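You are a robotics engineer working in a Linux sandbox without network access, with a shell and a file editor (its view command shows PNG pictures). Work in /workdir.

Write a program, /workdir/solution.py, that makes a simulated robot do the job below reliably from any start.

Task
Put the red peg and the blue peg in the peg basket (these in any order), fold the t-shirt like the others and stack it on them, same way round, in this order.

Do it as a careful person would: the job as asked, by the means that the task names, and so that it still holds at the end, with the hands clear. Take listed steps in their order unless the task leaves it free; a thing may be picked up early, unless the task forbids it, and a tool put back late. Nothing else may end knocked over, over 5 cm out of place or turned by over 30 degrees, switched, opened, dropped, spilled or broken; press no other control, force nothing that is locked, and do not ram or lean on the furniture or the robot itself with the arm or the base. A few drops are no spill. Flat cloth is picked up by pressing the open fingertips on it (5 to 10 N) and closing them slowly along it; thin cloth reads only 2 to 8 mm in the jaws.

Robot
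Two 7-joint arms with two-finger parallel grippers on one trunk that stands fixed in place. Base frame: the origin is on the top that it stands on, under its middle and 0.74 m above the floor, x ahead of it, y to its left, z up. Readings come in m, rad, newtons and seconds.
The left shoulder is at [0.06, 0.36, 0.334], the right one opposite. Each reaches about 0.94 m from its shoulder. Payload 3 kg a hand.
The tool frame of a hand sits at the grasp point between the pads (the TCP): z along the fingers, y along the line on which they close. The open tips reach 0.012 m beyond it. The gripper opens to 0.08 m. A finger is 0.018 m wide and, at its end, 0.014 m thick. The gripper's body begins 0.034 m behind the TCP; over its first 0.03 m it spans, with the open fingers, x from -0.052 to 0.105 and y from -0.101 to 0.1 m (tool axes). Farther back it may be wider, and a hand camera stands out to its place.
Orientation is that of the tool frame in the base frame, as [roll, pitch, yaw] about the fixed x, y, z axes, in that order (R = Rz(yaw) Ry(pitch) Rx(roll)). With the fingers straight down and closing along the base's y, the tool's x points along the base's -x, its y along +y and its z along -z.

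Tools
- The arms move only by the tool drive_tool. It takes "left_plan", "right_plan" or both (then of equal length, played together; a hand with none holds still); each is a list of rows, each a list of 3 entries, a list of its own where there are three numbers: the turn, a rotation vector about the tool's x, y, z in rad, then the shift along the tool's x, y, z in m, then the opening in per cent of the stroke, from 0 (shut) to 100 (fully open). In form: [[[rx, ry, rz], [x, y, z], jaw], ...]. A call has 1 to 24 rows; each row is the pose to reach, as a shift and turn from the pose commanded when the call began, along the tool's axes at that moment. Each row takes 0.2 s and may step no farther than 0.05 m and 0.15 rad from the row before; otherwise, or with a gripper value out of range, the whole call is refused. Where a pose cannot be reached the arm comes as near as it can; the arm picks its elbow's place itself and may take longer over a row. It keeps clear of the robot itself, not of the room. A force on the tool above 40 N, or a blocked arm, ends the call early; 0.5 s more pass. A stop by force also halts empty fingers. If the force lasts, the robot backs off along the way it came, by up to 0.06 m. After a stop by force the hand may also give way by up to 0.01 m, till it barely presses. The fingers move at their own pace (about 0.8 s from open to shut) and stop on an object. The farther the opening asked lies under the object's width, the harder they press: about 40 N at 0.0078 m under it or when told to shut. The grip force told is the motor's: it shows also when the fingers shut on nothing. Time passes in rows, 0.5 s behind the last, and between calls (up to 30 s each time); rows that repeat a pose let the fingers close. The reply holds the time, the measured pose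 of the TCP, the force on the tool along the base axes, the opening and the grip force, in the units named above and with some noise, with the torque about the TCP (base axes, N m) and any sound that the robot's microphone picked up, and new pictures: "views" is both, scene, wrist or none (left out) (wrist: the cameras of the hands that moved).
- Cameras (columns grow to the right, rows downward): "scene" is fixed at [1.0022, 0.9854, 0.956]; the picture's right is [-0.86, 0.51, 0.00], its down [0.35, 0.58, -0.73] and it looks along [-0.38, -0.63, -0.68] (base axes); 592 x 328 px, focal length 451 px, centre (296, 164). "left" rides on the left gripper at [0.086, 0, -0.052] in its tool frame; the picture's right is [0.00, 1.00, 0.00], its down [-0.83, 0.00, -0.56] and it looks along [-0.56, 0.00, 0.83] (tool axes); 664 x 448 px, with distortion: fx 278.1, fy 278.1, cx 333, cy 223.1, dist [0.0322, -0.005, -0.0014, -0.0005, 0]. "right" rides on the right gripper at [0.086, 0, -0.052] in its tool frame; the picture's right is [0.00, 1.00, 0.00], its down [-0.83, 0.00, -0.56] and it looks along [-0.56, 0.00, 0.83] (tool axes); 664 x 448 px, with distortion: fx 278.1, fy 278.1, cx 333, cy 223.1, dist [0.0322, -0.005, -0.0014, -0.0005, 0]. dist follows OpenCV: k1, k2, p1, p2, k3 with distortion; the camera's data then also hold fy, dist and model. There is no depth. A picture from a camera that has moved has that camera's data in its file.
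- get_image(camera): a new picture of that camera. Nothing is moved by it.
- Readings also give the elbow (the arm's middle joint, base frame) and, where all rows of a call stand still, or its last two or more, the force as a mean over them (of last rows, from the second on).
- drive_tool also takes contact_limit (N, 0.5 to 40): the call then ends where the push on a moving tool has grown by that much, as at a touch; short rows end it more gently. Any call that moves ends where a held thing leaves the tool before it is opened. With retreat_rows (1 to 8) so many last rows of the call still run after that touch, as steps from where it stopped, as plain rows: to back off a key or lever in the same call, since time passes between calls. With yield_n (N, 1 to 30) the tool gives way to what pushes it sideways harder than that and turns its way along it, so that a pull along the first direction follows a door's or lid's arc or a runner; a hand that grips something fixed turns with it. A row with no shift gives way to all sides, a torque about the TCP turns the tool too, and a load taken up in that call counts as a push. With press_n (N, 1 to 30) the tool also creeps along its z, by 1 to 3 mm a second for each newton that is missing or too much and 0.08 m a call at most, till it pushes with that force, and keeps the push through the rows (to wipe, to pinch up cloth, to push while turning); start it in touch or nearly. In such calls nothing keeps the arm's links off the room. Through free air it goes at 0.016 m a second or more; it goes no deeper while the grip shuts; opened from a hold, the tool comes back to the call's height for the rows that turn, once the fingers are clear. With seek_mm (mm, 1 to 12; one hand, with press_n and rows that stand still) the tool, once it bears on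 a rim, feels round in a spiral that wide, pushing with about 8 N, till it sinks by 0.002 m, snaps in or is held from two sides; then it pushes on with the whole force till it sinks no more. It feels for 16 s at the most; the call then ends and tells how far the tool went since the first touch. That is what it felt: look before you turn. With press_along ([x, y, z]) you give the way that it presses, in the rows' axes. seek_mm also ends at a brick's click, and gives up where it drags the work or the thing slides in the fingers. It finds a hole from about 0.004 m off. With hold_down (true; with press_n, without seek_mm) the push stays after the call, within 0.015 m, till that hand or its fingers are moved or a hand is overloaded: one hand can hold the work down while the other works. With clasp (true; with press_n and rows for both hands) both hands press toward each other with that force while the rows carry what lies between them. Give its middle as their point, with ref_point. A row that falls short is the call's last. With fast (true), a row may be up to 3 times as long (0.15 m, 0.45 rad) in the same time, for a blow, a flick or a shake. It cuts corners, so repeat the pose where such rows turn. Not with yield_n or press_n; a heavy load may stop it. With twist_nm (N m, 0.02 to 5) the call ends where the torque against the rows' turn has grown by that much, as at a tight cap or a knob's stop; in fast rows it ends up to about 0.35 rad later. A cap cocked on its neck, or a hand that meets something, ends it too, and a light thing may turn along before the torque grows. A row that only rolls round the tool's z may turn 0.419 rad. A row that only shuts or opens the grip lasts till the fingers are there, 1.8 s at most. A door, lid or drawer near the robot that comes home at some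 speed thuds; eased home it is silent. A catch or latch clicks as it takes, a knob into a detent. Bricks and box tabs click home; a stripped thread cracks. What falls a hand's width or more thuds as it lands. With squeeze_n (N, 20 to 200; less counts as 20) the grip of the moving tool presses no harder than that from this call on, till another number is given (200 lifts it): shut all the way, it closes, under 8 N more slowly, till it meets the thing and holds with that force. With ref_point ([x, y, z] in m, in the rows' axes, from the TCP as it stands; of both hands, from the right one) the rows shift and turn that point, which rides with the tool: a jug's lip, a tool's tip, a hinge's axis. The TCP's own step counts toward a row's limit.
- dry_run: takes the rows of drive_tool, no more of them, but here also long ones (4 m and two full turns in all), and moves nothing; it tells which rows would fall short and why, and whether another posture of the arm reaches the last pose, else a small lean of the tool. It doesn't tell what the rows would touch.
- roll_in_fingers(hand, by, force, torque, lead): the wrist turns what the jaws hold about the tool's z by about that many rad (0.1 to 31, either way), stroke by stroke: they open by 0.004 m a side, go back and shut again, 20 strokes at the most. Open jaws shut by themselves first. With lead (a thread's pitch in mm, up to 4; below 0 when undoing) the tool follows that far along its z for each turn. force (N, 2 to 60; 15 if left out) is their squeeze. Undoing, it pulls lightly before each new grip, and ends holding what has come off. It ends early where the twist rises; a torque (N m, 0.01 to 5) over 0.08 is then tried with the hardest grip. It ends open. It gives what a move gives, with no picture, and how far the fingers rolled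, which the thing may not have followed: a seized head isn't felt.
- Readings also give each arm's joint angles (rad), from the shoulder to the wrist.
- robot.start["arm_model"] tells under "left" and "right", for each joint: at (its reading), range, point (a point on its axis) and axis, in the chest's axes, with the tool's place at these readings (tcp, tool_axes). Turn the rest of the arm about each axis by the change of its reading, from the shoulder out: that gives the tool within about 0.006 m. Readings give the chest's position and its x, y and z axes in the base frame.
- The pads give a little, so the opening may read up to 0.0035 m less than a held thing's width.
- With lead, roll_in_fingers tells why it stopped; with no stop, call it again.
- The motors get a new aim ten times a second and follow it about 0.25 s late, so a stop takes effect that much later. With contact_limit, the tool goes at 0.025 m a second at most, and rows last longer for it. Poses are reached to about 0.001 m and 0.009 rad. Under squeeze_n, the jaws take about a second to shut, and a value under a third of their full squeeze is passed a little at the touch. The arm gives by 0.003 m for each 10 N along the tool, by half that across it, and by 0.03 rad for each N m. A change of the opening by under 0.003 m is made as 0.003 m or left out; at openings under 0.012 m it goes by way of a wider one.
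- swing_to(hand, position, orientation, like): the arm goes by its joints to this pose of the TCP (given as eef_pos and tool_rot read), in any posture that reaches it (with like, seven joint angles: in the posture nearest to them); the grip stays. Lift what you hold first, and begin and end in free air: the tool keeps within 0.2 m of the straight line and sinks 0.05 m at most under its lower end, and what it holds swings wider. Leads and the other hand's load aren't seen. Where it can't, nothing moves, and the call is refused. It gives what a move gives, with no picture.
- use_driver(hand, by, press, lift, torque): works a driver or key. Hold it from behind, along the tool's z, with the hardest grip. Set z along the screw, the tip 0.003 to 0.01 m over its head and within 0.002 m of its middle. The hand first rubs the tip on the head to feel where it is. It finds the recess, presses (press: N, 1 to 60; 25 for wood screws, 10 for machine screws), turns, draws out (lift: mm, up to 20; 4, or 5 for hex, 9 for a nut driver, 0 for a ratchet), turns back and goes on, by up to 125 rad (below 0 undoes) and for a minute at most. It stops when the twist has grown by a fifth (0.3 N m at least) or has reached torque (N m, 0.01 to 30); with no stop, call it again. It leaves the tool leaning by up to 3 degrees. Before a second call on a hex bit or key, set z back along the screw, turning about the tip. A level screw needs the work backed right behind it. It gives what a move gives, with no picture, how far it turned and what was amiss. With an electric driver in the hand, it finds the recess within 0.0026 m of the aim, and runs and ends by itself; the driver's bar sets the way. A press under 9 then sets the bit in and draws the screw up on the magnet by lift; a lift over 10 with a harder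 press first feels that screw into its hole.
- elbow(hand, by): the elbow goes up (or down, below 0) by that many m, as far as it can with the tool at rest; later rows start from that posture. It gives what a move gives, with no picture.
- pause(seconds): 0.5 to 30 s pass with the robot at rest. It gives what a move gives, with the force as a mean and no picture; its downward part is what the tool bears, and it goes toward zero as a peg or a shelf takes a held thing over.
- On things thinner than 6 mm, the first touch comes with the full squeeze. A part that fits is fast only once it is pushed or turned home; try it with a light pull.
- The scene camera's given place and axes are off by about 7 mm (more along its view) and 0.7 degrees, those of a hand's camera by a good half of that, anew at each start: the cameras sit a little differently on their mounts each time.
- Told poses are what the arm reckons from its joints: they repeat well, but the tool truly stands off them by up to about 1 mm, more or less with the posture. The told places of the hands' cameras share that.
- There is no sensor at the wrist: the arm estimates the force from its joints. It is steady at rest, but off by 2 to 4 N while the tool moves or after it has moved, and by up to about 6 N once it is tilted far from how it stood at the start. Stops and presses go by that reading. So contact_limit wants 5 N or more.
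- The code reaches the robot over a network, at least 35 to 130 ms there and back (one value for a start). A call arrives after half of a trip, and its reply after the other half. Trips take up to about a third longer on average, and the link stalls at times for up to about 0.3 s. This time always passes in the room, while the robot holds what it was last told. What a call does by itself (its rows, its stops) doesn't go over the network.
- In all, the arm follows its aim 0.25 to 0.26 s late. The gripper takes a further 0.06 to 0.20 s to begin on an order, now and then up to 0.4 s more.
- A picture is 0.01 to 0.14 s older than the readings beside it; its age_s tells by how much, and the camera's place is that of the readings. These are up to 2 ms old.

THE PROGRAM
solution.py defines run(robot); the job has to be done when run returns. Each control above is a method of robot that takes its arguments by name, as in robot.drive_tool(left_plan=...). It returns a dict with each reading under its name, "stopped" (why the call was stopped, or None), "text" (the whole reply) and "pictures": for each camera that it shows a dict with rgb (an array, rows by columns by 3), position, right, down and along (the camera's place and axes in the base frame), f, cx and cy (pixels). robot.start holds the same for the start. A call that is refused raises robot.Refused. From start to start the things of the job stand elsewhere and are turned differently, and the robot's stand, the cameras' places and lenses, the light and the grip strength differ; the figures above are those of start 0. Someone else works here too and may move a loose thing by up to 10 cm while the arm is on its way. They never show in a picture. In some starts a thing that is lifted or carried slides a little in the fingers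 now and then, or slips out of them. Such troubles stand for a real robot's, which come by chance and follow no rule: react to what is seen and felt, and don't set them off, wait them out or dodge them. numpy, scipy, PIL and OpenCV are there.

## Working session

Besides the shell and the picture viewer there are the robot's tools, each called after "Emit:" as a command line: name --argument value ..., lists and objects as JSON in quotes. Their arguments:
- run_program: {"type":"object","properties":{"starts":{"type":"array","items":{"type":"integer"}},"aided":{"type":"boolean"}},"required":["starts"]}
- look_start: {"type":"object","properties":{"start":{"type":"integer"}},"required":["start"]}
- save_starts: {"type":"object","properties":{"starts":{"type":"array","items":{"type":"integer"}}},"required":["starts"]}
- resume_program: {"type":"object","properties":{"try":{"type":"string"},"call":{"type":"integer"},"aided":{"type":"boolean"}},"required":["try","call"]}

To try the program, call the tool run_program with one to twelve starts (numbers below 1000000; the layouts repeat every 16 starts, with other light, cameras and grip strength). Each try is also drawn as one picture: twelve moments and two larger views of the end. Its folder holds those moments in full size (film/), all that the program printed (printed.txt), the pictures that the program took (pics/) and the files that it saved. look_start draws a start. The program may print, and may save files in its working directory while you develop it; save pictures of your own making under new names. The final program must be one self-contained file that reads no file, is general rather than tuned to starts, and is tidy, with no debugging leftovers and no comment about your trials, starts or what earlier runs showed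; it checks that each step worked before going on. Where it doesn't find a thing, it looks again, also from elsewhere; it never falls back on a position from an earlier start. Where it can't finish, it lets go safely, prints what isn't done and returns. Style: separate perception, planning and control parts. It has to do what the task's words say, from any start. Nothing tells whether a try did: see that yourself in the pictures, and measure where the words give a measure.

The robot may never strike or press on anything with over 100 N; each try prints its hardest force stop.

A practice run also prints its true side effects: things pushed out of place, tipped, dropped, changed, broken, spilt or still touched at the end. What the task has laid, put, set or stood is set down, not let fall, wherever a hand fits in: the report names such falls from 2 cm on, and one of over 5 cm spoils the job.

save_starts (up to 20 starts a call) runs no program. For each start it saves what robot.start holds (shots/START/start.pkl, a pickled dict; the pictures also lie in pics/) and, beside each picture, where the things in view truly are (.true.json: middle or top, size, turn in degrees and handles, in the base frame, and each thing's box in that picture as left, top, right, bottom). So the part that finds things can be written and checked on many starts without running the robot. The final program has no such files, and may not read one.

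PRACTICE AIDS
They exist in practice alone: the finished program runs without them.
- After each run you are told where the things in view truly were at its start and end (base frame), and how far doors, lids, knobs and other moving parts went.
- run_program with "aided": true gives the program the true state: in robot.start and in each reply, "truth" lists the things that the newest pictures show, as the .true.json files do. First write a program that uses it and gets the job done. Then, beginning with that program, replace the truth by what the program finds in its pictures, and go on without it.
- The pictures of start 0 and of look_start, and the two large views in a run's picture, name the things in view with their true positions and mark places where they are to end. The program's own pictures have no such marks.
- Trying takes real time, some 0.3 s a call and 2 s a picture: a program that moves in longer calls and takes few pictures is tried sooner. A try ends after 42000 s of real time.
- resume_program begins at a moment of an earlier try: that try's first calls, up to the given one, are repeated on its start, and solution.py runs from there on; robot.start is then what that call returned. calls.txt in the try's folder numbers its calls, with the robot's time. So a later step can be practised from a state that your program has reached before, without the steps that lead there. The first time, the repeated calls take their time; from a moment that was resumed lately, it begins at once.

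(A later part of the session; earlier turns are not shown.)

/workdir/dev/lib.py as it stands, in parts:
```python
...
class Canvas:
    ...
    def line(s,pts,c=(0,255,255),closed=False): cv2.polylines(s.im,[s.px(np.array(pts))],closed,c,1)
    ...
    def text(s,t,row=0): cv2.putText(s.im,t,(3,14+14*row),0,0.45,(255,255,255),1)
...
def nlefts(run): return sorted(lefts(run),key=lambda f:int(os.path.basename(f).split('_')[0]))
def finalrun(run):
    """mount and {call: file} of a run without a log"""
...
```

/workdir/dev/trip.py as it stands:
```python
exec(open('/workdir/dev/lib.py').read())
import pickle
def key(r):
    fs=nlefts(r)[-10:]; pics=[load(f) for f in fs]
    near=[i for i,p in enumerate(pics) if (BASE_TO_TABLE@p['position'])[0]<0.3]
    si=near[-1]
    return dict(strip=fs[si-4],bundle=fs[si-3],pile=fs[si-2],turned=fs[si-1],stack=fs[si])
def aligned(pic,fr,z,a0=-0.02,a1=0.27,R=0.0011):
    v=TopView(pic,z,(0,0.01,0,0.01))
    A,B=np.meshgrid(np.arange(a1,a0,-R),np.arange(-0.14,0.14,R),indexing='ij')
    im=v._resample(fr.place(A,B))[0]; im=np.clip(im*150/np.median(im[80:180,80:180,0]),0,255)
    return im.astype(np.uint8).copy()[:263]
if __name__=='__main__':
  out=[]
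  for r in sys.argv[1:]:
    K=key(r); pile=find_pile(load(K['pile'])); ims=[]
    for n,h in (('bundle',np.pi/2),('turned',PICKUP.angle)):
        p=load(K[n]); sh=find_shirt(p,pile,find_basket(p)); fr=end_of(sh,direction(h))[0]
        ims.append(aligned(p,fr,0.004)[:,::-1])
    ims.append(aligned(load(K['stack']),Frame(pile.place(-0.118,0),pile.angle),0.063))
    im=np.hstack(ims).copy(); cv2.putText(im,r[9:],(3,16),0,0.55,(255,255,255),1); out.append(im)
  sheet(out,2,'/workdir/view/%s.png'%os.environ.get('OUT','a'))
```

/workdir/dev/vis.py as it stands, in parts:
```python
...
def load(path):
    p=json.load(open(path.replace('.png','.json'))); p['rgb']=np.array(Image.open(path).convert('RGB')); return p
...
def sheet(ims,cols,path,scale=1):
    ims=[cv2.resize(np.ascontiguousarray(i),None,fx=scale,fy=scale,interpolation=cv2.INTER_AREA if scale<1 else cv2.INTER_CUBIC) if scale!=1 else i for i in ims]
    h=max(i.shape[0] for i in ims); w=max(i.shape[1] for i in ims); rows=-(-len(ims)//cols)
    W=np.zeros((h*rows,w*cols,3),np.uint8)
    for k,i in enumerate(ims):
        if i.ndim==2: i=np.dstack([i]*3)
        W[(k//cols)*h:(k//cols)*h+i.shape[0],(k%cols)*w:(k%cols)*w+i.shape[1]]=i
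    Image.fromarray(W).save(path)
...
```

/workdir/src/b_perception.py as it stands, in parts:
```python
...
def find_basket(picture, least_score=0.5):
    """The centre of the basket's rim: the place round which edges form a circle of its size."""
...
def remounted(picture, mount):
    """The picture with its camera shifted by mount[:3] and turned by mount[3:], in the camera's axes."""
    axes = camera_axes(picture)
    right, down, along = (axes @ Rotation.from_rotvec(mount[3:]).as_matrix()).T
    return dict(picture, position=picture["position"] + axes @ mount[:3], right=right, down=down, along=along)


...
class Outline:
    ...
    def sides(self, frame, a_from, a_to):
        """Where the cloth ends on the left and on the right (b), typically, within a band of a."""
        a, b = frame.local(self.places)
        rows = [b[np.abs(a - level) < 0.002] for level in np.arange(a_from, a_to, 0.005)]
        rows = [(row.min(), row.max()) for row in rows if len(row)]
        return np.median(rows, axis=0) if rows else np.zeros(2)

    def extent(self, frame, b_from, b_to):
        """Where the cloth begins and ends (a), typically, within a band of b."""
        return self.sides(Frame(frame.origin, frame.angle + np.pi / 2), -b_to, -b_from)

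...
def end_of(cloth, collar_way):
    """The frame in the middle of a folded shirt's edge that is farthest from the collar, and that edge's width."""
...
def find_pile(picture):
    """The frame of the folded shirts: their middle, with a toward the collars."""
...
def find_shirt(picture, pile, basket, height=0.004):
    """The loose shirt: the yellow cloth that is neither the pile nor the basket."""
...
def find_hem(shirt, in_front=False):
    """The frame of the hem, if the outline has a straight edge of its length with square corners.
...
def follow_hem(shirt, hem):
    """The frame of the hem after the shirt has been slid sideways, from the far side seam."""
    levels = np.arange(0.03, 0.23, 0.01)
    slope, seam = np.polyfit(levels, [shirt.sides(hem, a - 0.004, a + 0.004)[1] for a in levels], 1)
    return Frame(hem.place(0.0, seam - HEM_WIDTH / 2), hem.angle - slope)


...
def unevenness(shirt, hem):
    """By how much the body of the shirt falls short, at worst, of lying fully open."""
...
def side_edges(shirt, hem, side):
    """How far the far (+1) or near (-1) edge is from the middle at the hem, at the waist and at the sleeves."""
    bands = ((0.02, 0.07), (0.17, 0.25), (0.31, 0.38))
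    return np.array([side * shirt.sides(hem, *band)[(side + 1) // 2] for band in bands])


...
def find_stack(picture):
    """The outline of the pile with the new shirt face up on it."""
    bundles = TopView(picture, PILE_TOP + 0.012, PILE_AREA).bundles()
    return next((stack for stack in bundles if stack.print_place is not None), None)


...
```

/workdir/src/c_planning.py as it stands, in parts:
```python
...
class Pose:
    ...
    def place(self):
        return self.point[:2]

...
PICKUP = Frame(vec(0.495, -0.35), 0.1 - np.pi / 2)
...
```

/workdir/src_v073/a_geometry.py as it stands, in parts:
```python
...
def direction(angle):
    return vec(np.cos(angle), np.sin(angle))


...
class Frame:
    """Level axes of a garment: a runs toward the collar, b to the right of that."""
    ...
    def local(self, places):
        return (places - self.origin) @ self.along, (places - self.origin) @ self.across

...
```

View /workdir/view/a.png

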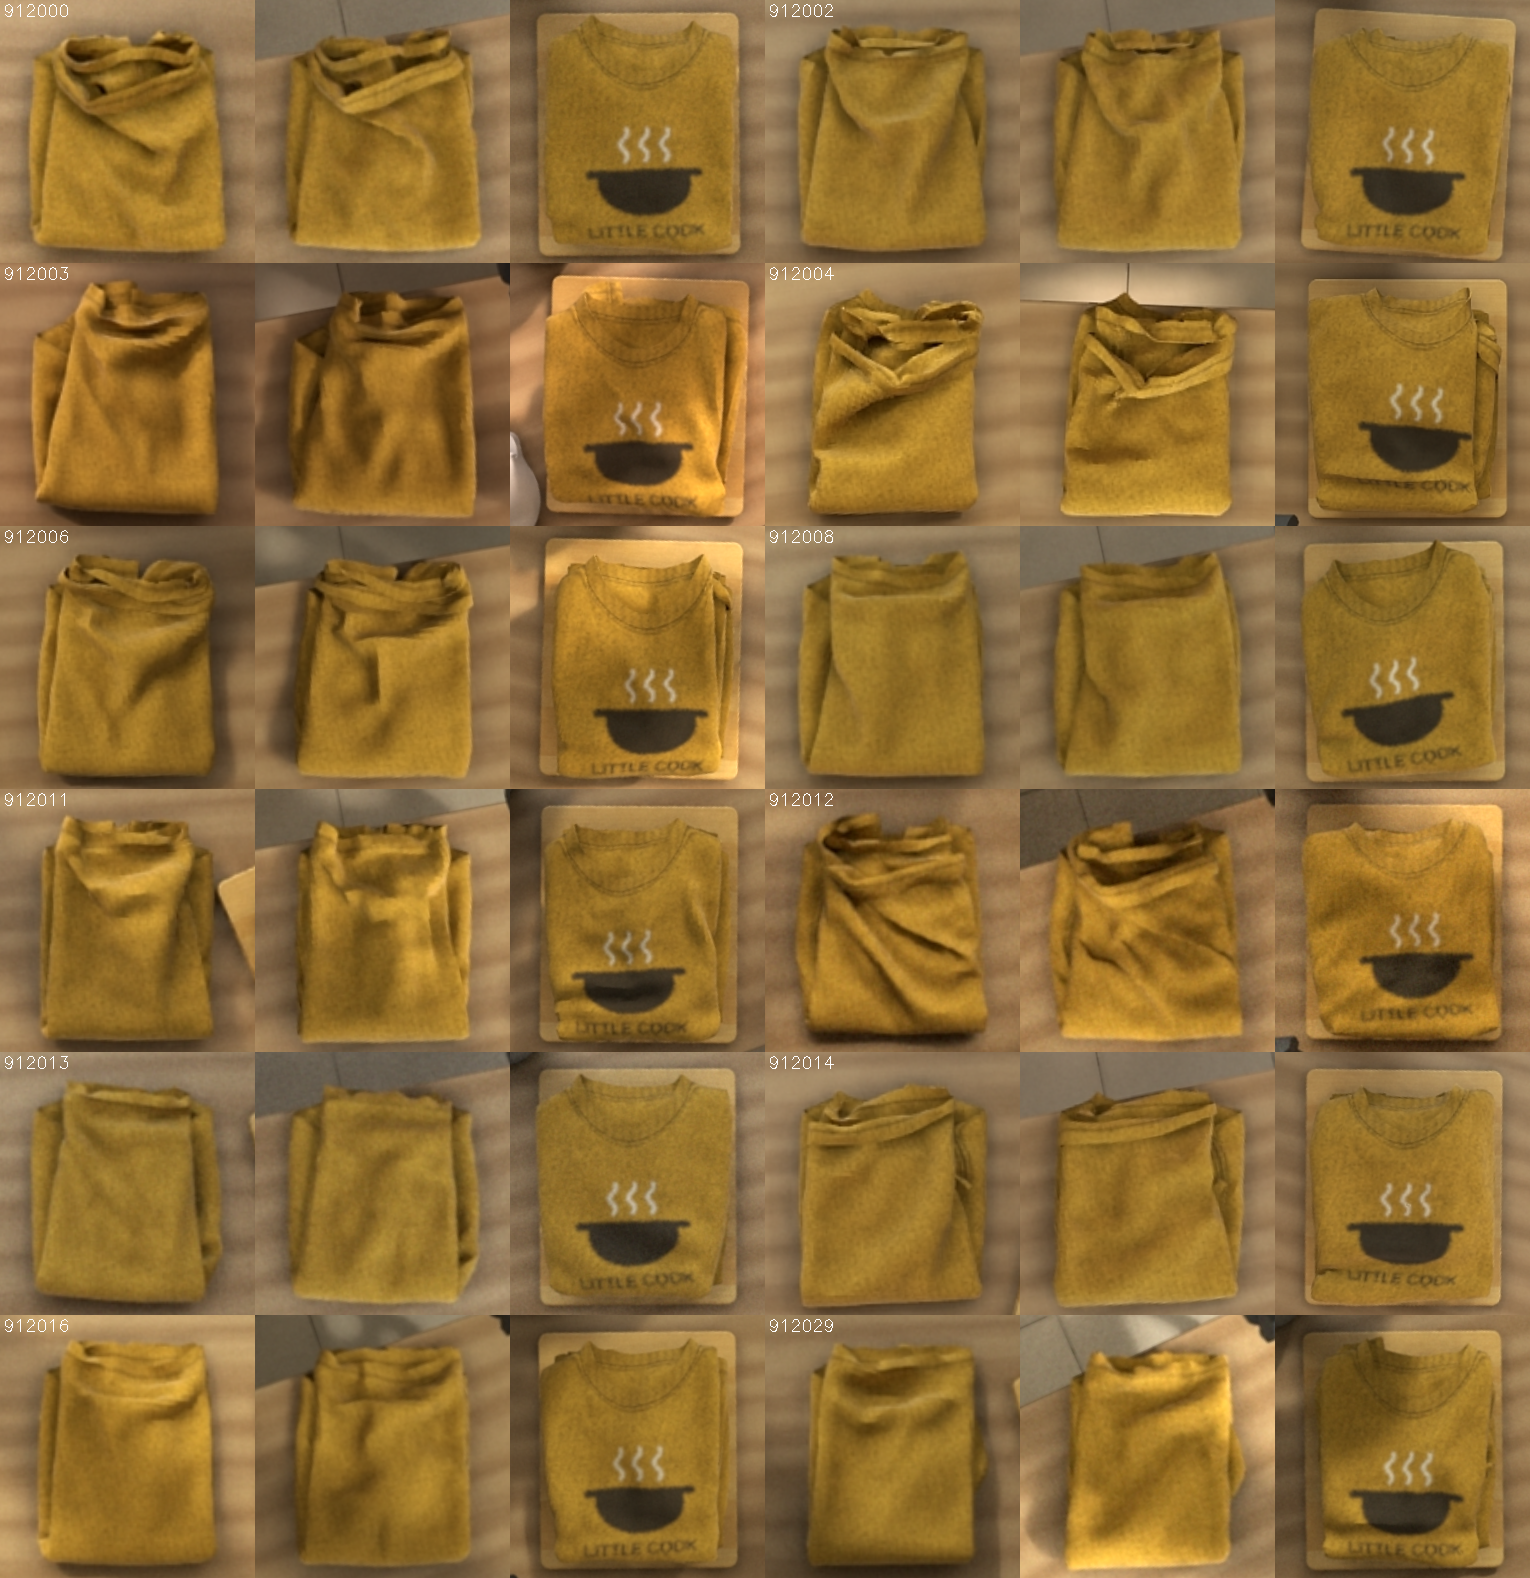

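View /workdir/view/b.png

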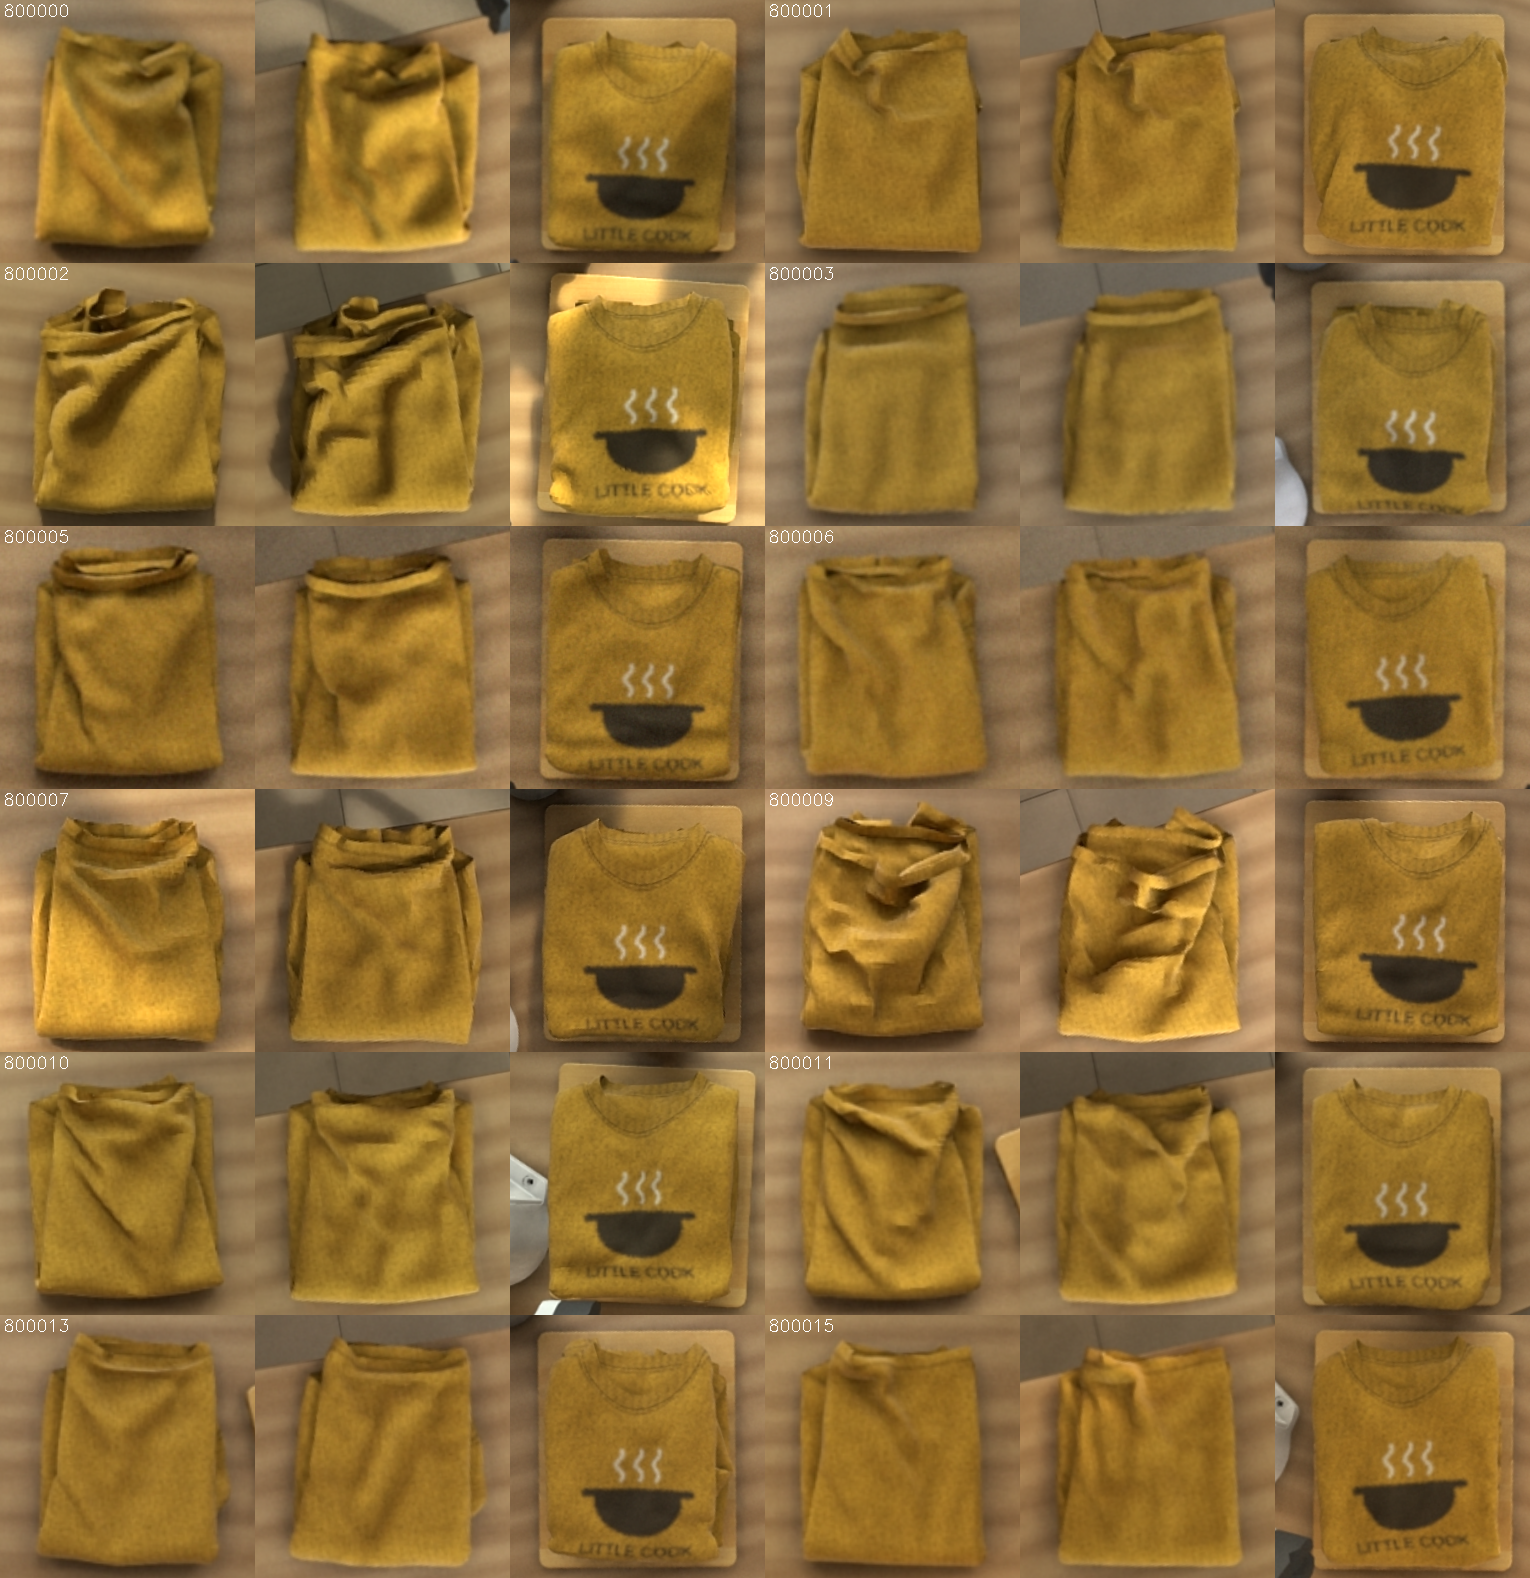

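```bash
cd /workdir && nproc; cat > dev/stat1.py <<'EOF'
__name__='x'
exec(open('/workdir/dev/trip.py').read())
def one(r):
    m,room,P=finalrun(r); K=key(r); L=lambda f: remounted(load(f),m)
    fs=nlefts(r); i=fs.index(K['strip'])
    def sh(f):
        p=L(f); b=find_basket(p); return find_shirt(p,room.pile,room.basket if b is None else b)
    for k in range(3,8):
        flat=sh(fs[i-k]); hem=find_hem(flat)
        if hem and unevenness(flat,hem)<0.025: break
    near=side_edges(sh(fs[i-k+1]),hem,-1)
    # middle of the collar in the flat shirt
    top=flat.extent(hem,-0.04,0.04)[1]; col=flat.sides(hem,top-0.016,top-0.006).mean()
    j=i-1
    while np.ptp(sh(fs[j]).sides(hem,0.03,0.1))<0.22: j-=1
    hem2=follow_hem(sh(fs[j]),hem); strip=sh(K['strip'])
    n2,f2=side_edges(strip,hem2,-1),side_edges(strip,hem2,1)
    sho=strip.sides(hem2,0.39,0.42)
    top=strip.extent(hem2,-0.04,0.04)[1]; col2=strip.sides(hem2,top-0.012,top-0.004).mean()
    out=[]
    for n,h in (('bundle',np.pi/2),('turned',PICKUP.angle)):
        b=sh(K[n]); fr,w=end_of(b,direction(h)); Ln=b.extent(fr,-0.05,0.05)[1]
        a_,b_=fr.local(b.border)
        out.append('L %.0f/%.0f W %.0f skew %+.0f'%(Ln*1e3,np.ptp(a_)*1e3,np.ptp(b_)*1e3,1e3*(b.sides(fr,Ln-0.014,Ln-0.005).mean()-b.sides(fr,0.14,0.19).mean())))
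    f=lambda x:(np.asarray(x)*1e3).round().astype(int).tolist()
    print(r,k,'unev',f(unevenness(flat,hem)),'col',f(col),'near',f(near),'| strip n',f(n2),'f',f(f2),'sho',f(sho),'col-mid',f(col2-sho.mean()),'|',' | '.join(out),flush=True)
for r in sys.argv[1:]:
    try: one(r)
    except Exception as e: print(r,'ERR',repr(e))
EOF
ls runs | grep -E '^0(62|63|72|73)_' | grep -v 640002 | xargs -P 4 -n 6 python3 dev/stat1.py 2>/dev/null | sort
```

```text
2
062_start1600 3 unev 0 col -10 near [86, 88, 87] | strip n [77, 78, 75] f [91, 102, 108] sho [-82, 107] col-mid -4 | L 228/237 W 201 skew -5 | L 223/233 W 201 skew -5
062_start1601 3 unev 12 col -4 near [86, 95, 98] | strip n [72, 78, 77] f [83, 99, 109] sho [-73, 109] col-mid 4 | L 233/236 W 194 skew -0 | L 227/235 W 194 skew +1
062_start1603 3 unev 7 col -9 near [78, 96, 95] | strip n [78, 88, 87] f [88, 92, 105] sho [-82, 102] col-mid -2 | L 231/241 W 203 skew -1 | L 228/238 W 203 skew -1
062_start1604 4 unev 2 col -1 near [83, 102, 114] | strip n [75, 99, 105] f [84, 89, 91] sho [-96, 91] col-mid -3 | L 229/235 W 207 skew -0 | L 226/233 W 208 skew +0
062_start1605 3 unev 9 col 6 near [81, 89, 100] | strip n [65, 82, 103] f [87, 93, 100] sho [-104, 99] col-mid 4 | L 232/236 W 215 skew +0 | L 223/231 W 217 skew +0
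062_start1606 4 unev -1 col -1 near [87, 93, 88] | strip n [77, 83, 74] f [83, 100, 87] sho [-79, 90] col-mid -4 | L 227/235 W 208 skew -15 | L 223/228 W 207 skew -15
062_start1607 3 unev 3 col -1 near [85, 96, 96] | strip n [75, 84, 82] f [88, 94, 98] sho [-81, 101] col-mid 7 | L 228/234 W 195 skew -2 | L 225/230 W 195 skew -0
062_start1609 4 unev 11 col -1 near [79, 98, 119] | strip n [79, 94, 90] f [80, 89, 91] sho [-85, 88] col-mid 4 | L 230/239 W 203 skew -1 | L 223/228 W 204 skew +1
062_start1610 3 unev 5 col 3 near [81, 91, 90] | strip n [69, 90, 97] f [91, 89, 93] sho [-99, 95] col-mid -1 | L 234/241 W 200 skew -1 | L 225/234 W 201 skew -2
062_start1611 4 unev 10 col -13 near [87, 92, 94] | strip n [78, 89, 87] f [81, 93, 101] sho [-87, 94] col-mid -5 | L 226/232 W 200 skew -10 | L 220/230 W 201 skew -10
062_start1613 3 unev 2 col -2 near [89, 91, 89] | strip n [80, 81, 79] f [85, 100, 98] sho [-77, 102] col-mid -1 | L 233/241 W 192 skew -11 | L 229/235 W 191 skew -10
062_start1615 4 unev 3 col -7 near [70, 101, 115] | strip n [79, 94, 95] f [87, 97, 94] sho [-86, 89] col-mid 2 | L 231/237 W 199 skew +5 | L 228/235 W 204 skew +4
063_start52002 4 unev 1 col 1 near [81, 102, 113] | strip n [81, 93, 95] f [82, 96, 98] sho [-86, 97] col-mid -7 | L 229/240 W 201 skew -7 | L 222/232 W 205 skew -6
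063_start52008 3 unev 3 col -7 near [79, 94, 99] | strip n [74, 96, 108] f [83, 93, 92] sho [-111, 94] col-mid 4 | L 236/240 W 210 skew -5 | L 234/237 W 212 skew -3
063_start52012 3 unev 5 col -9 near [83, 85, 79] | strip n [71, 72, 63] f [86, 102, 103] sho [-59, 100] col-mid -1 | L 242/245 W 179 skew +0 | L 231/235 W 178 skew +4
063_start52014 3 unev 0 col -4 near [85, 99, 101] | strip n [79, 92, 94] f [81, 94, 93] sho [-93, 89] col-mid 0 | L 228/231 W 201 skew +1 | L 225/230 W 200 skew -1
063_start640000 4 unev 1 col -1 near [87, 98, 120] | strip n [78, 95, 92] f [83, 93, 101] sho [-92, 98] col-mid 3 | L 226/238 W 203 skew +5 | L 224/229 W 207 skew +10
063_start640005 3 unev -7 col -2 near [89, 94, 105] | strip n [78, 82, 97] f [82, 87, 95] sho [-93, 96] col-mid 7 | L 234/239 W 198 skew -2 | L 226/232 W 199 skew +1
063_start640006 3 unev 8 col 0 near [79, 95, 100] | strip n [69, 94, 103] f [87, 92, 89] sho [-106, 89] col-mid 4 | L 232/236 W 198 skew -0 | L 228/230 W 199 skew +2
063_start640008 3 unev 11 col -1 near [79, 86, 89] | strip n [65, 71, 70] f [87, 108, 114] sho [-68, 113] col-mid -7 | L 234/239 W 195 skew -9 | L 224/231 W 197 skew -6
063_start640012 3 unev 5 col -5 near [86, 97, 99] | strip n [82, 91, 90] f [85, 98, 104] sho [-88, 103] col-mid -3 | L 239/247 W 201 skew -4 | L 234/240 W 202 skew -1
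063_start640013 5 unev 2 col -1 near [87, 91, 120] | strip n [75, 83, 114] f [86, 90, 87] sho [-94, 84] col-mid 9 | L 233/237 W 211 skew -2 | L 229/231 W 215 skew +2
063_start640014 6 unev 7 col -16 near [80, 89, 115] | strip n [74, 81, 101] f [82, 94, 95] sho [-96, 98] col-mid -3 | L 233/243 W 212 skew -3 | L 227/233 W 213 skew -1
072_start800000 3 unev 10 col 6 near [81, 85, 86] | strip n [70, 75, 74] f [85, 107, 113] sho [-72, 116] col-mid -2 | L 227/238 W 201 skew +8 | L 223/230 W 199 skew +6
072_start800001 4 unev 12 col -9 near [81, 92, 93] | strip n [76, 79, 78] f [88, 98, 106] sho [-74, 107] col-mid 2 | L 228/233 W 194 skew -13 | L 228/231 W 198 skew -11
072_start800002 3 unev 8 col -3 near [75, 85, 84] | strip n [55, 83, 96] f [84, 91, 101] sho [-98, 98] col-mid 0 | L 226/243 W 205 skew -6 | L 222/232 W 205 skew -10
072_start800003 4 unev 13 col -5 near [76, 90, 94] | strip n [67, 74, 75] f [85, 102, 102] sho [-73, 96] col-mid 0 | L 240/247 W 185 skew -10 | L 237/243 W 185 skew -4
072_start800005 3 unev 3 col -2 near [84, 94, 95] | strip n [75, 86, 86] f [85, 95, 103] sho [-84, 103] col-mid -2 | L 240/245 W 198 skew +1 | L 232/239 W 197 skew +2
072_start800006 4 unev 0 col 2 near [86, 93, 112] | strip n [83, 93, 95] f [83, 91, 89] sho [-95, 90] col-mid 1 | L 232/235 W 198 skew +6 | L 230/235 W 198 skew +5
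072_start800007 4 unev -1 col -2 near [79, 90, 103] | strip n [75, 84, 93] f [86, 92, 105] sho [-91, 104] col-mid 10 | L 228/236 W 204 skew -2 | L 224/231 W 209 skew +1
072_start800009 3 unev 3 col -5 near [81, 92, 91] | strip n [82, 83, 81] f [86, 98, 103] sho [-78, 97] col-mid 0 | L 229/247 W 190 skew -4 | L 226/243 W 190 skew -4
072_start800010 3 unev 11 col -6 near [85, 93, 94] | strip n [68, 82, 85] f [87, 107, 108] sho [-85, 109] col-mid -3 | L 230/243 W 208 skew -4 | L 222/233 W 203 skew -4
072_start800011 3 unev 4 col -3 near [85, 91, 92] | strip n [72, 83, 90] f [88, 96, 100] sho [-91, 97] col-mid -2 | L 228/234 W 194 skew +9 | L 221/232 W 196 skew +6
072_start800013 4 unev 0 col 0 near [85, 89, 118] | strip n [72, 84, 99] f [87, 91, 95] sho [-95, 96] col-mid 7 | L 241/246 W 203 skew -11 | L 236/241 W 208 skew -12
072_start800015 3 unev 7 col -10 near [86, 93, 93] | strip n [78, 80, 76] f [86, 97, 106] sho [-75, 109] col-mid -15 | L 224/232 W 197 skew -9 | L 221/230 W 195 skew -7
073_start912000 3 unev 0 col -9 near [84, 99, 102] | strip n [85, 92, 87] f [85, 102, 105] sho [-86, 102] col-mid -3 | L 222/229 W 205 skew -7 | L 223/233 W 205 skew -3
073_start912002 3 unev 2 col -6 near [79, 91, 92] | strip n [74, 92, 102] f [88, 86, 89] sho [-104, 92] col-mid -4 | L 233/236 W 198 skew -5 | L 229/232 W 200 skew -2
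073_start912003 3 unev 0 col -7 near [83, 95, 95] | strip n [72, 86, 88] f [76, 80, 99] sho [-85, 102] col-mid -2 | L 237/248 W 196 skew -25 | L 233/239 W 198 skew -21
073_start912004 3 unev 8 col -5 near [82, 84, 81] | strip n [83, 73, 59] f [85, 98, 101] sho [-52, 100] col-mid 3 | L 222/235 W 183 skew -5 | L 220/234 W 184 skew -6
073_start912006 3 unev 20 col 4 near [86, 92, 91] | strip n [86, 75, 58] f [88, 106, 113] sho [-51, 109] col-mid 1 | L 229/236 W 188 skew -7 | L 223/230 W 188 skew -6
073_start912008 4 unev 12 col -7 near [83, 95, 98] | strip n [69, 78, 74] f [81, 102, 104] sho [-70, 94] col-mid 8 | L 228/238 W 196 skew -7 | L 224/235 W 199 skew -3
073_start912011 3 unev 3 col -4 near [83, 90, 96] | strip n [75, 86, 92] f [83, 87, 88] sho [-93, 84] col-mid 2 | L 232/235 W 184 skew +4 | L 227/232 W 187 skew +5
073_start912012 3 unev 8 col -7 near [83, 91, 93] | strip n [77, 86, 88] f [87, 96, 104] sho [-89, 99] col-mid -2 | L 228/243 W 205 skew -7 | L 223/233 W 205 skew -7
073_start912013 4 unev 3 col -2 near [128, 113, 103] | strip n [53, 75, 86] f [83, 92, 100] sho [-91, 103] col-mid -2 | L 228/235 W 204 skew -2 | L 224/231 W 203 skew +1
073_start912014 3 unev 4 col -4 near [82, 96, 104] | strip n [71, 89, 99] f [78, 91, 96] sho [-99, 97] col-mid -2 | L 222/235 W 202 skew +5 | L 221/231 W 205 skew -4
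073_start912016 3 unev -3 col -3 near [84, 91, 92] | strip n [74, 80, 79] f [86, 96, 99] sho [-76, 99] col-mid 1 | L 236/238 W 189 skew -9 | L 230/233 W 187 skew -7
073_start912029 3 unev -2 col 1 near [79, 84, 97] | strip n [72, 80, 96] f [86, 86, 85] sho [-91, 86] col-mid 6 | L 230/235 W 190 skew -10 | L 224/232 W 191 skew -9
```

```bash
cd /workdir && python3 - <<'EOF'
import glob,re,collections
seqs=[]
for f in sorted(glob.glob('runs/0[3-6]*/log.txt')):
    s=''
    for l in open(f):
        m=re.match(r'# \d+ look (\w+)',l)
        if m: s+={'None':'.','heap':'p','line':'L','diagonal':'d','sleeves':'s','hem':'H','page':'P'}.get(m.group(1),'?')
        elif re.match(r'# \d+ flat',l): s+='! '
    if 'd' in s: seqs.append(s); print(f[5:-8],s)
EOF
```

```text
032_start62 .pLdsH! 
032_start63 .pLdsdsH! 
032_start67 .pLdsH! 
032_start74 .pLdsH.pLdsH! 
045_start77 .pLdHHsHH! .pLLLdsdsdsHPHHsHHsHLdsH
045_start78 .pLdsHHsHHPHHsHPHHsHH! pLLdsHHsH! 
045_start80 .pLdHHsH! .pLLLdsdsHPHHH! 
045_start83 .pLdsdsHHsHH! .pLLdsHPHHsHHsH! 
047_start82 .pLLLdsdsHHP
047_start85 .pLdsdsLdsd
047_start87 .pLLdsHPHHd
047_start90 .pLdHHHH! 
059_start91 .pLdsLLLdsdsHHPLdsdsLdsd
059_start93 .pLLdsLdsdsdsHPHHsH! 
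059_start95 .pLLdsHHPHHsH! 
059_start99 .pLdsLdsddsdsHHsH! 
060_start103 .pLLdsLdH! 
060_start107 .pLdsLdsH! 
060_start94 .pLLLdsdHPHsH! 
060_start97 .pLLLLLdsdsH! 
061_start104 .pLdsdsLdsLdsH! pLdsHsH! 
061_start106 .pLLdsdsHsdsdsLdsdsdsdsHHPHsH! pLdsdsH! 
061_start108 .pLdsHsH! pLdsdsLdsdsHsHHPPHsHsH! 
061_start98 .pLdsH! pLdsH! 
```

```bash
cd /workdir && cat > dev/stat2.py <<'EOF'
__name__='x'
exec(open('/workdir/dev/trip.py').read())
out=[]
for r in sys.argv[1:]:
    m,room,P=finalrun(r); K=key(r); L=lambda f: remounted(load(f),m)
    fs=nlefts(r); i=fs.index(K['strip'])
    def sh(f):
        p=L(f); b=find_basket(p); return find_shirt(p,room.pile,room.basket if b is None else b)
    flat=sh(fs[i-3]); hem=find_hem(flat); hem2=follow_hem(sh(fs[i-1]),hem)
    for j,h in ((i-3,hem),(i-2,hem),(i-1,hem2),(i,hem2)):
        cv=Canvas(L(fs[j]),box=(0.18,0.76,-0.48,0.07),res=0.0015)
        for b in (-0.095,0,0.095): cv.line([h.place(0,b),h.place(0.47,b)])
        cv.text(r[9:]+' '+str((side_edges(sh(fs[j]),h,-1)*1e3).round().astype(int))+str((side_edges(sh(fs[j]),h,1)*1e3).round().astype(int))); out.append(cv.im)
sheet(out,4,'/workdir/view/a.png')
EOF
python3 dev/stat2.py 073_start912004 073_start912006 063_start52012 073_start912003
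```

```text
(no output)
```

View /workdir/view/a.png

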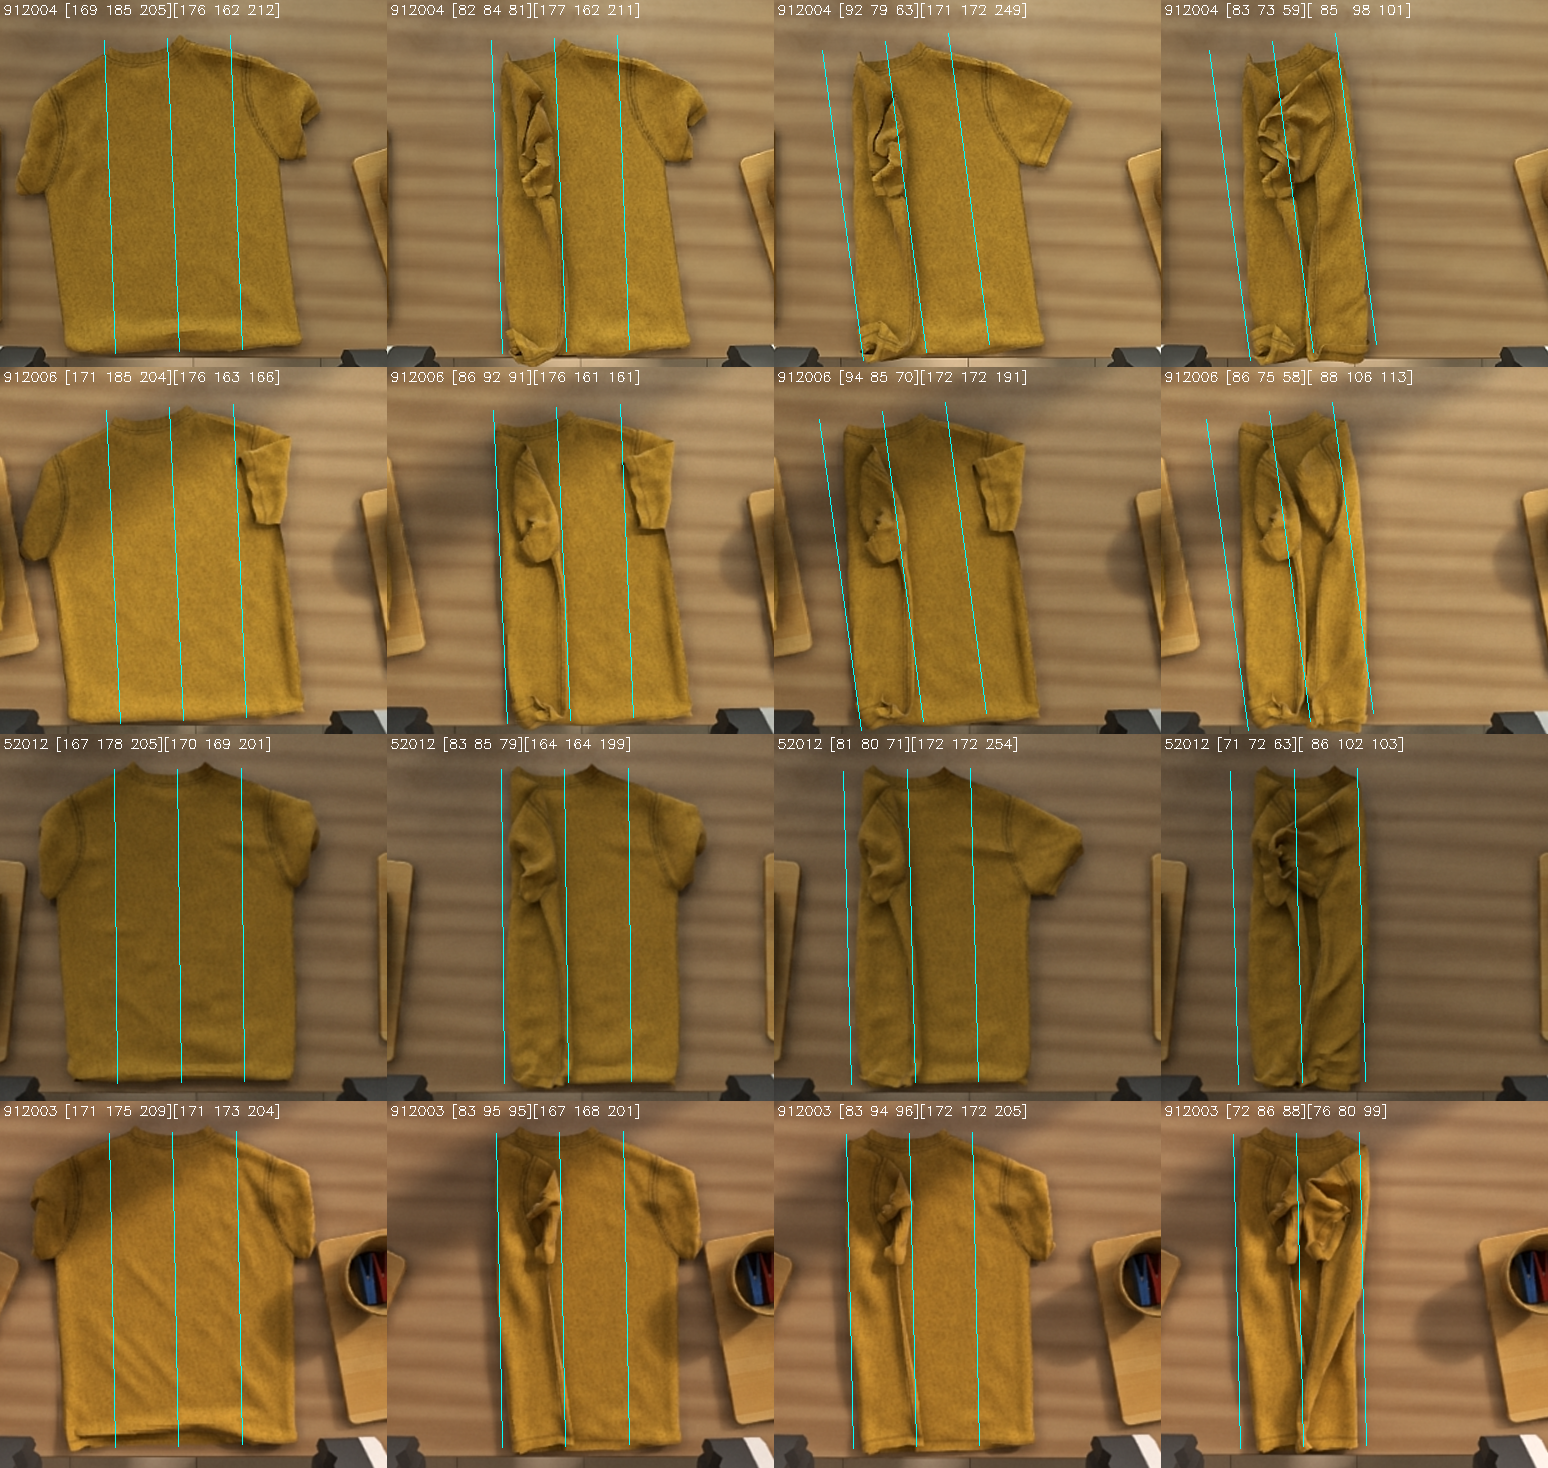

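```bash
cd /workdir && cat > dev/stat3.py <<'EOF'
__name__='x'
exec(open('/workdir/dev/trip.py').read())
def one(r):
    m,room,P=finalrun(r); K=key(r); L=lambda f: remounted(load(f),m)
    fs=nlefts(r); i=fs.index(K['strip'])
    def sh(f):
        p=L(f); b=find_basket(p); return find_shirt(p,room.pile,room.basket if b is None else b)
    for k in range(3,8):
        flat=sh(fs[i-k]); hem=find_hem(flat)
        if hem and unevenness(flat,hem)<0.025: break
    levels=np.arange(0.03,0.23,0.01)
    slope,mid=np.polyfit(levels,[flat.sides(hem,a-.004,a+.004).mean() for a in levels],1)
    body=Frame(hem.place(0,mid),hem.angle-slope)
    near=side_edges(sh(fs[i-2]),body,-1)
    j=i-1
    while np.ptp(sh(fs[j]).sides(hem,0.03,0.1))<0.22: j-=1
    hem2=follow_hem(sh(fs[j]),hem); strip=sh(K['strip'])
    sho=strip.sides(hem2,0.39,0.42); ch=strip.sides(hem2,0.31,0.38)
    b=sh(K['turned']); fr,w=end_of(b,direction(PICKUP.angle)); Ln=b.extent(fr,-0.05,0.05)[1]
    skew=b.sides(fr,Ln-0.014,Ln-0.005).mean()-b.sides(fr,0.14,0.19).mean()
    p=find_pile(L(K['pile'])); st=find_stack(L(K['stack']))
    print(r[4:],'%+.3f'%slope,'near %.0f'%(near[2]*1e3),'turn %+.3f'%(hem2.angle-body.angle),'chest %.0f sho %.0f'%(np.ptp(ch)*1e3,np.ptp(sho)*1e3),'skew %+.0f'%(skew*1e3),'print %+.0f'%(1e3*p.local(st.print_place)[1]),'hemangle %+.2f'%(hem.angle-np.pi/2),flush=True)
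for r in sys.argv[1:]:
    try: one(r)
    except Exception as e: print(r,'ERR',repr(e))
EOF
ls runs | grep -E '^0(62|63|72|73)_' | grep -v 640002 | xargs -P 2 -n 12 python3 dev/stat3.py 2>/dev/null | sort -g -k2
```

```text
start912004 -0.090 near 58 turn +0.003 chest 159 sho 152 skew -6 print +11 hemangle +0.04
start912006 -0.082 near 69 turn +0.008 chest 171 sho 161 skew -6 print +14 hemangle +0.04
start912000 -0.047 near 90 turn +0.001 chest 193 sho 188 skew -3 print +8 hemangle -0.06
start52002 -0.039 near 106 turn +0.032 chest 193 sho 183 skew -6 print +2 hemangle -0.02
start52012 -0.035 near 71 turn -0.020 chest 166 sho 159 skew +4 print +5 hemangle +0.01
start1607 -0.034 near 88 turn -0.016 chest 180 sho 182 skew -0 print +11 hemangle -0.03
start1609 -0.034 near 98 turn +0.009 chest 181 sho 173 skew +1 print -7 hemangle +0.02
start1603 -0.033 near 85 turn +0.010 chest 192 sho 183 skew -1 print +17 hemangle -0.02
start800009 -0.031 near 83 turn -0.030 chest 184 sho 175 skew -4 print +16 hemangle -0.00
start800003 -0.029 near 145 turn +0.010 chest 177 sho 169 skew -4 print +8 hemangle +0.04
start800001 -0.025 near 88 turn +0.024 chest 184 sho 181 skew -11 print +7 hemangle -0.02
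start912008 -0.024 near 154 turn +0.003 chest 178 sho 164 skew -3 print -3 hemangle -0.00
start912012 -0.021 near 88 turn -0.017 chest 192 sho 188 skew -7 print +14 hemangle +0.00
start1615 -0.020 near 107 turn +0.057 chest 189 sho 175 skew +4 print +6 hemangle -0.03
start1613 -0.017 near 85 turn -0.020 chest 178 sho 179 skew -10 print +9 hemangle -0.04
start912016 -0.017 near 88 turn -0.005 chest 178 sho 175 skew -7 print +2 hemangle -0.01
start1601 -0.016 near 93 turn +0.013 chest 186 sho 182 skew +1 print +6 hemangle +0.02
start640013 -0.016 near 80 turn -0.095 chest 201 sho 179 skew +2 print -5 hemangle -0.02
start640006 -0.015 near 96 turn -0.037 chest 192 sho 195 skew +2 print +3 hemangle +0.01
start800005 -0.015 near 91 turn -0.015 chest 189 sho 188 skew +2 print +9 hemangle -0.04
start640000 -0.011 near 79 turn -0.073 chest 193 sho 190 skew +10 print +4 hemangle +0.02
start1611 -0.010 near 168 turn -0.020 chest 188 sho 181 skew -10 print -3 hemangle +0.02
start1604 -0.009 near 97 turn -0.012 chest 196 sho 187 skew +0 print -4 hemangle -0.00
start640012 -0.009 near 97 turn +0.008 chest 194 sho 191 skew -1 print +5 hemangle +0.01
start640014 -0.009 near 173 turn -0.000 chest 196 sho 194 skew -1 print -12 hemangle -0.00
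start800006 -0.009 near 93 turn -0.021 chest 184 sho 185 skew +5 print +3 hemangle +0.02
start640008 -0.007 near 87 turn +0.016 chest 184 sho 180 skew -6 print +10 hemangle +0.02
start800011 -0.007 near 90 turn -0.018 chest 190 sho 188 skew +6 print +1 hemangle -0.01
start912003 -0.007 near 93 turn -0.003 chest 186 sho 187 skew -21 print -1 hemangle +0.02
start1600 -0.006 near 85 turn +0.009 chest 182 sho 189 skew -5 print -5 hemangle +0.03
start1606 -0.006 near 149 turn -0.001 chest 162 sho 169 skew -15 print +16 hemangle +0.06
start640005 -0.003 near 103 turn -0.016 chest 192 sho 189 skew +1 print +5 hemangle +0.01
start912013 -0.003 near 86 turn -0.010 chest 186 sho 194 skew +1 print -4 hemangle +0.03
start800007 -0.001 near 102 turn +0.032 chest 198 sho 195 skew +1 print +3 hemangle +0.02
start912011 -0.000 near 96 turn +0.008 chest 180 sho 177 skew +5 print -8 hemangle -0.02
start800015 +0.004 near 93 turn +0.029 chest 182 sho 184 skew -7 print +7 hemangle -0.00
start800013 +0.005 near 85 turn -0.055 chest 194 sho 191 skew -12 print +1 hemangle +0.04
start52014 +0.006 near 103 turn +0.002 chest 188 sho 182 skew -1 print +4 hemangle -0.00
start800002 +0.006 near 86 turn -0.080 chest 197 sho 196 skew -10 print +14 hemangle -0.03
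start800000 +0.008 near 89 turn +0.015 chest 187 sho 188 skew +6 print +3 hemangle +0.02
start912029 +0.013 near 100 turn -0.006 chest 181 sho 177 skew -9 print +3 hemangle +0.01
start800010 +0.017 near 98 turn -0.007 chest 193 sho 194 skew -4 print +2 hemangle +0.01
start912002 +0.019 near 97 turn -0.010 chest 190 sho 195 skew -2 print +3 hemangle -0.01
start912014 +0.021 near 109 turn +0.002 chest 195 sho 196 skew -4 print +3 hemangle -0.01
start1610 +0.027 near 96 turn -0.041 chest 189 sho 194 skew -2 print +2 hemangle +0.04
start52008 +0.028 near 105 turn +0.002 chest 200 sho 205 skew -3 print +3 hemangle +0.07
start1605 +0.029 near 110 turn -0.029 chest 203 sho 203 skew +0 print -1 hemangle +0.03
```

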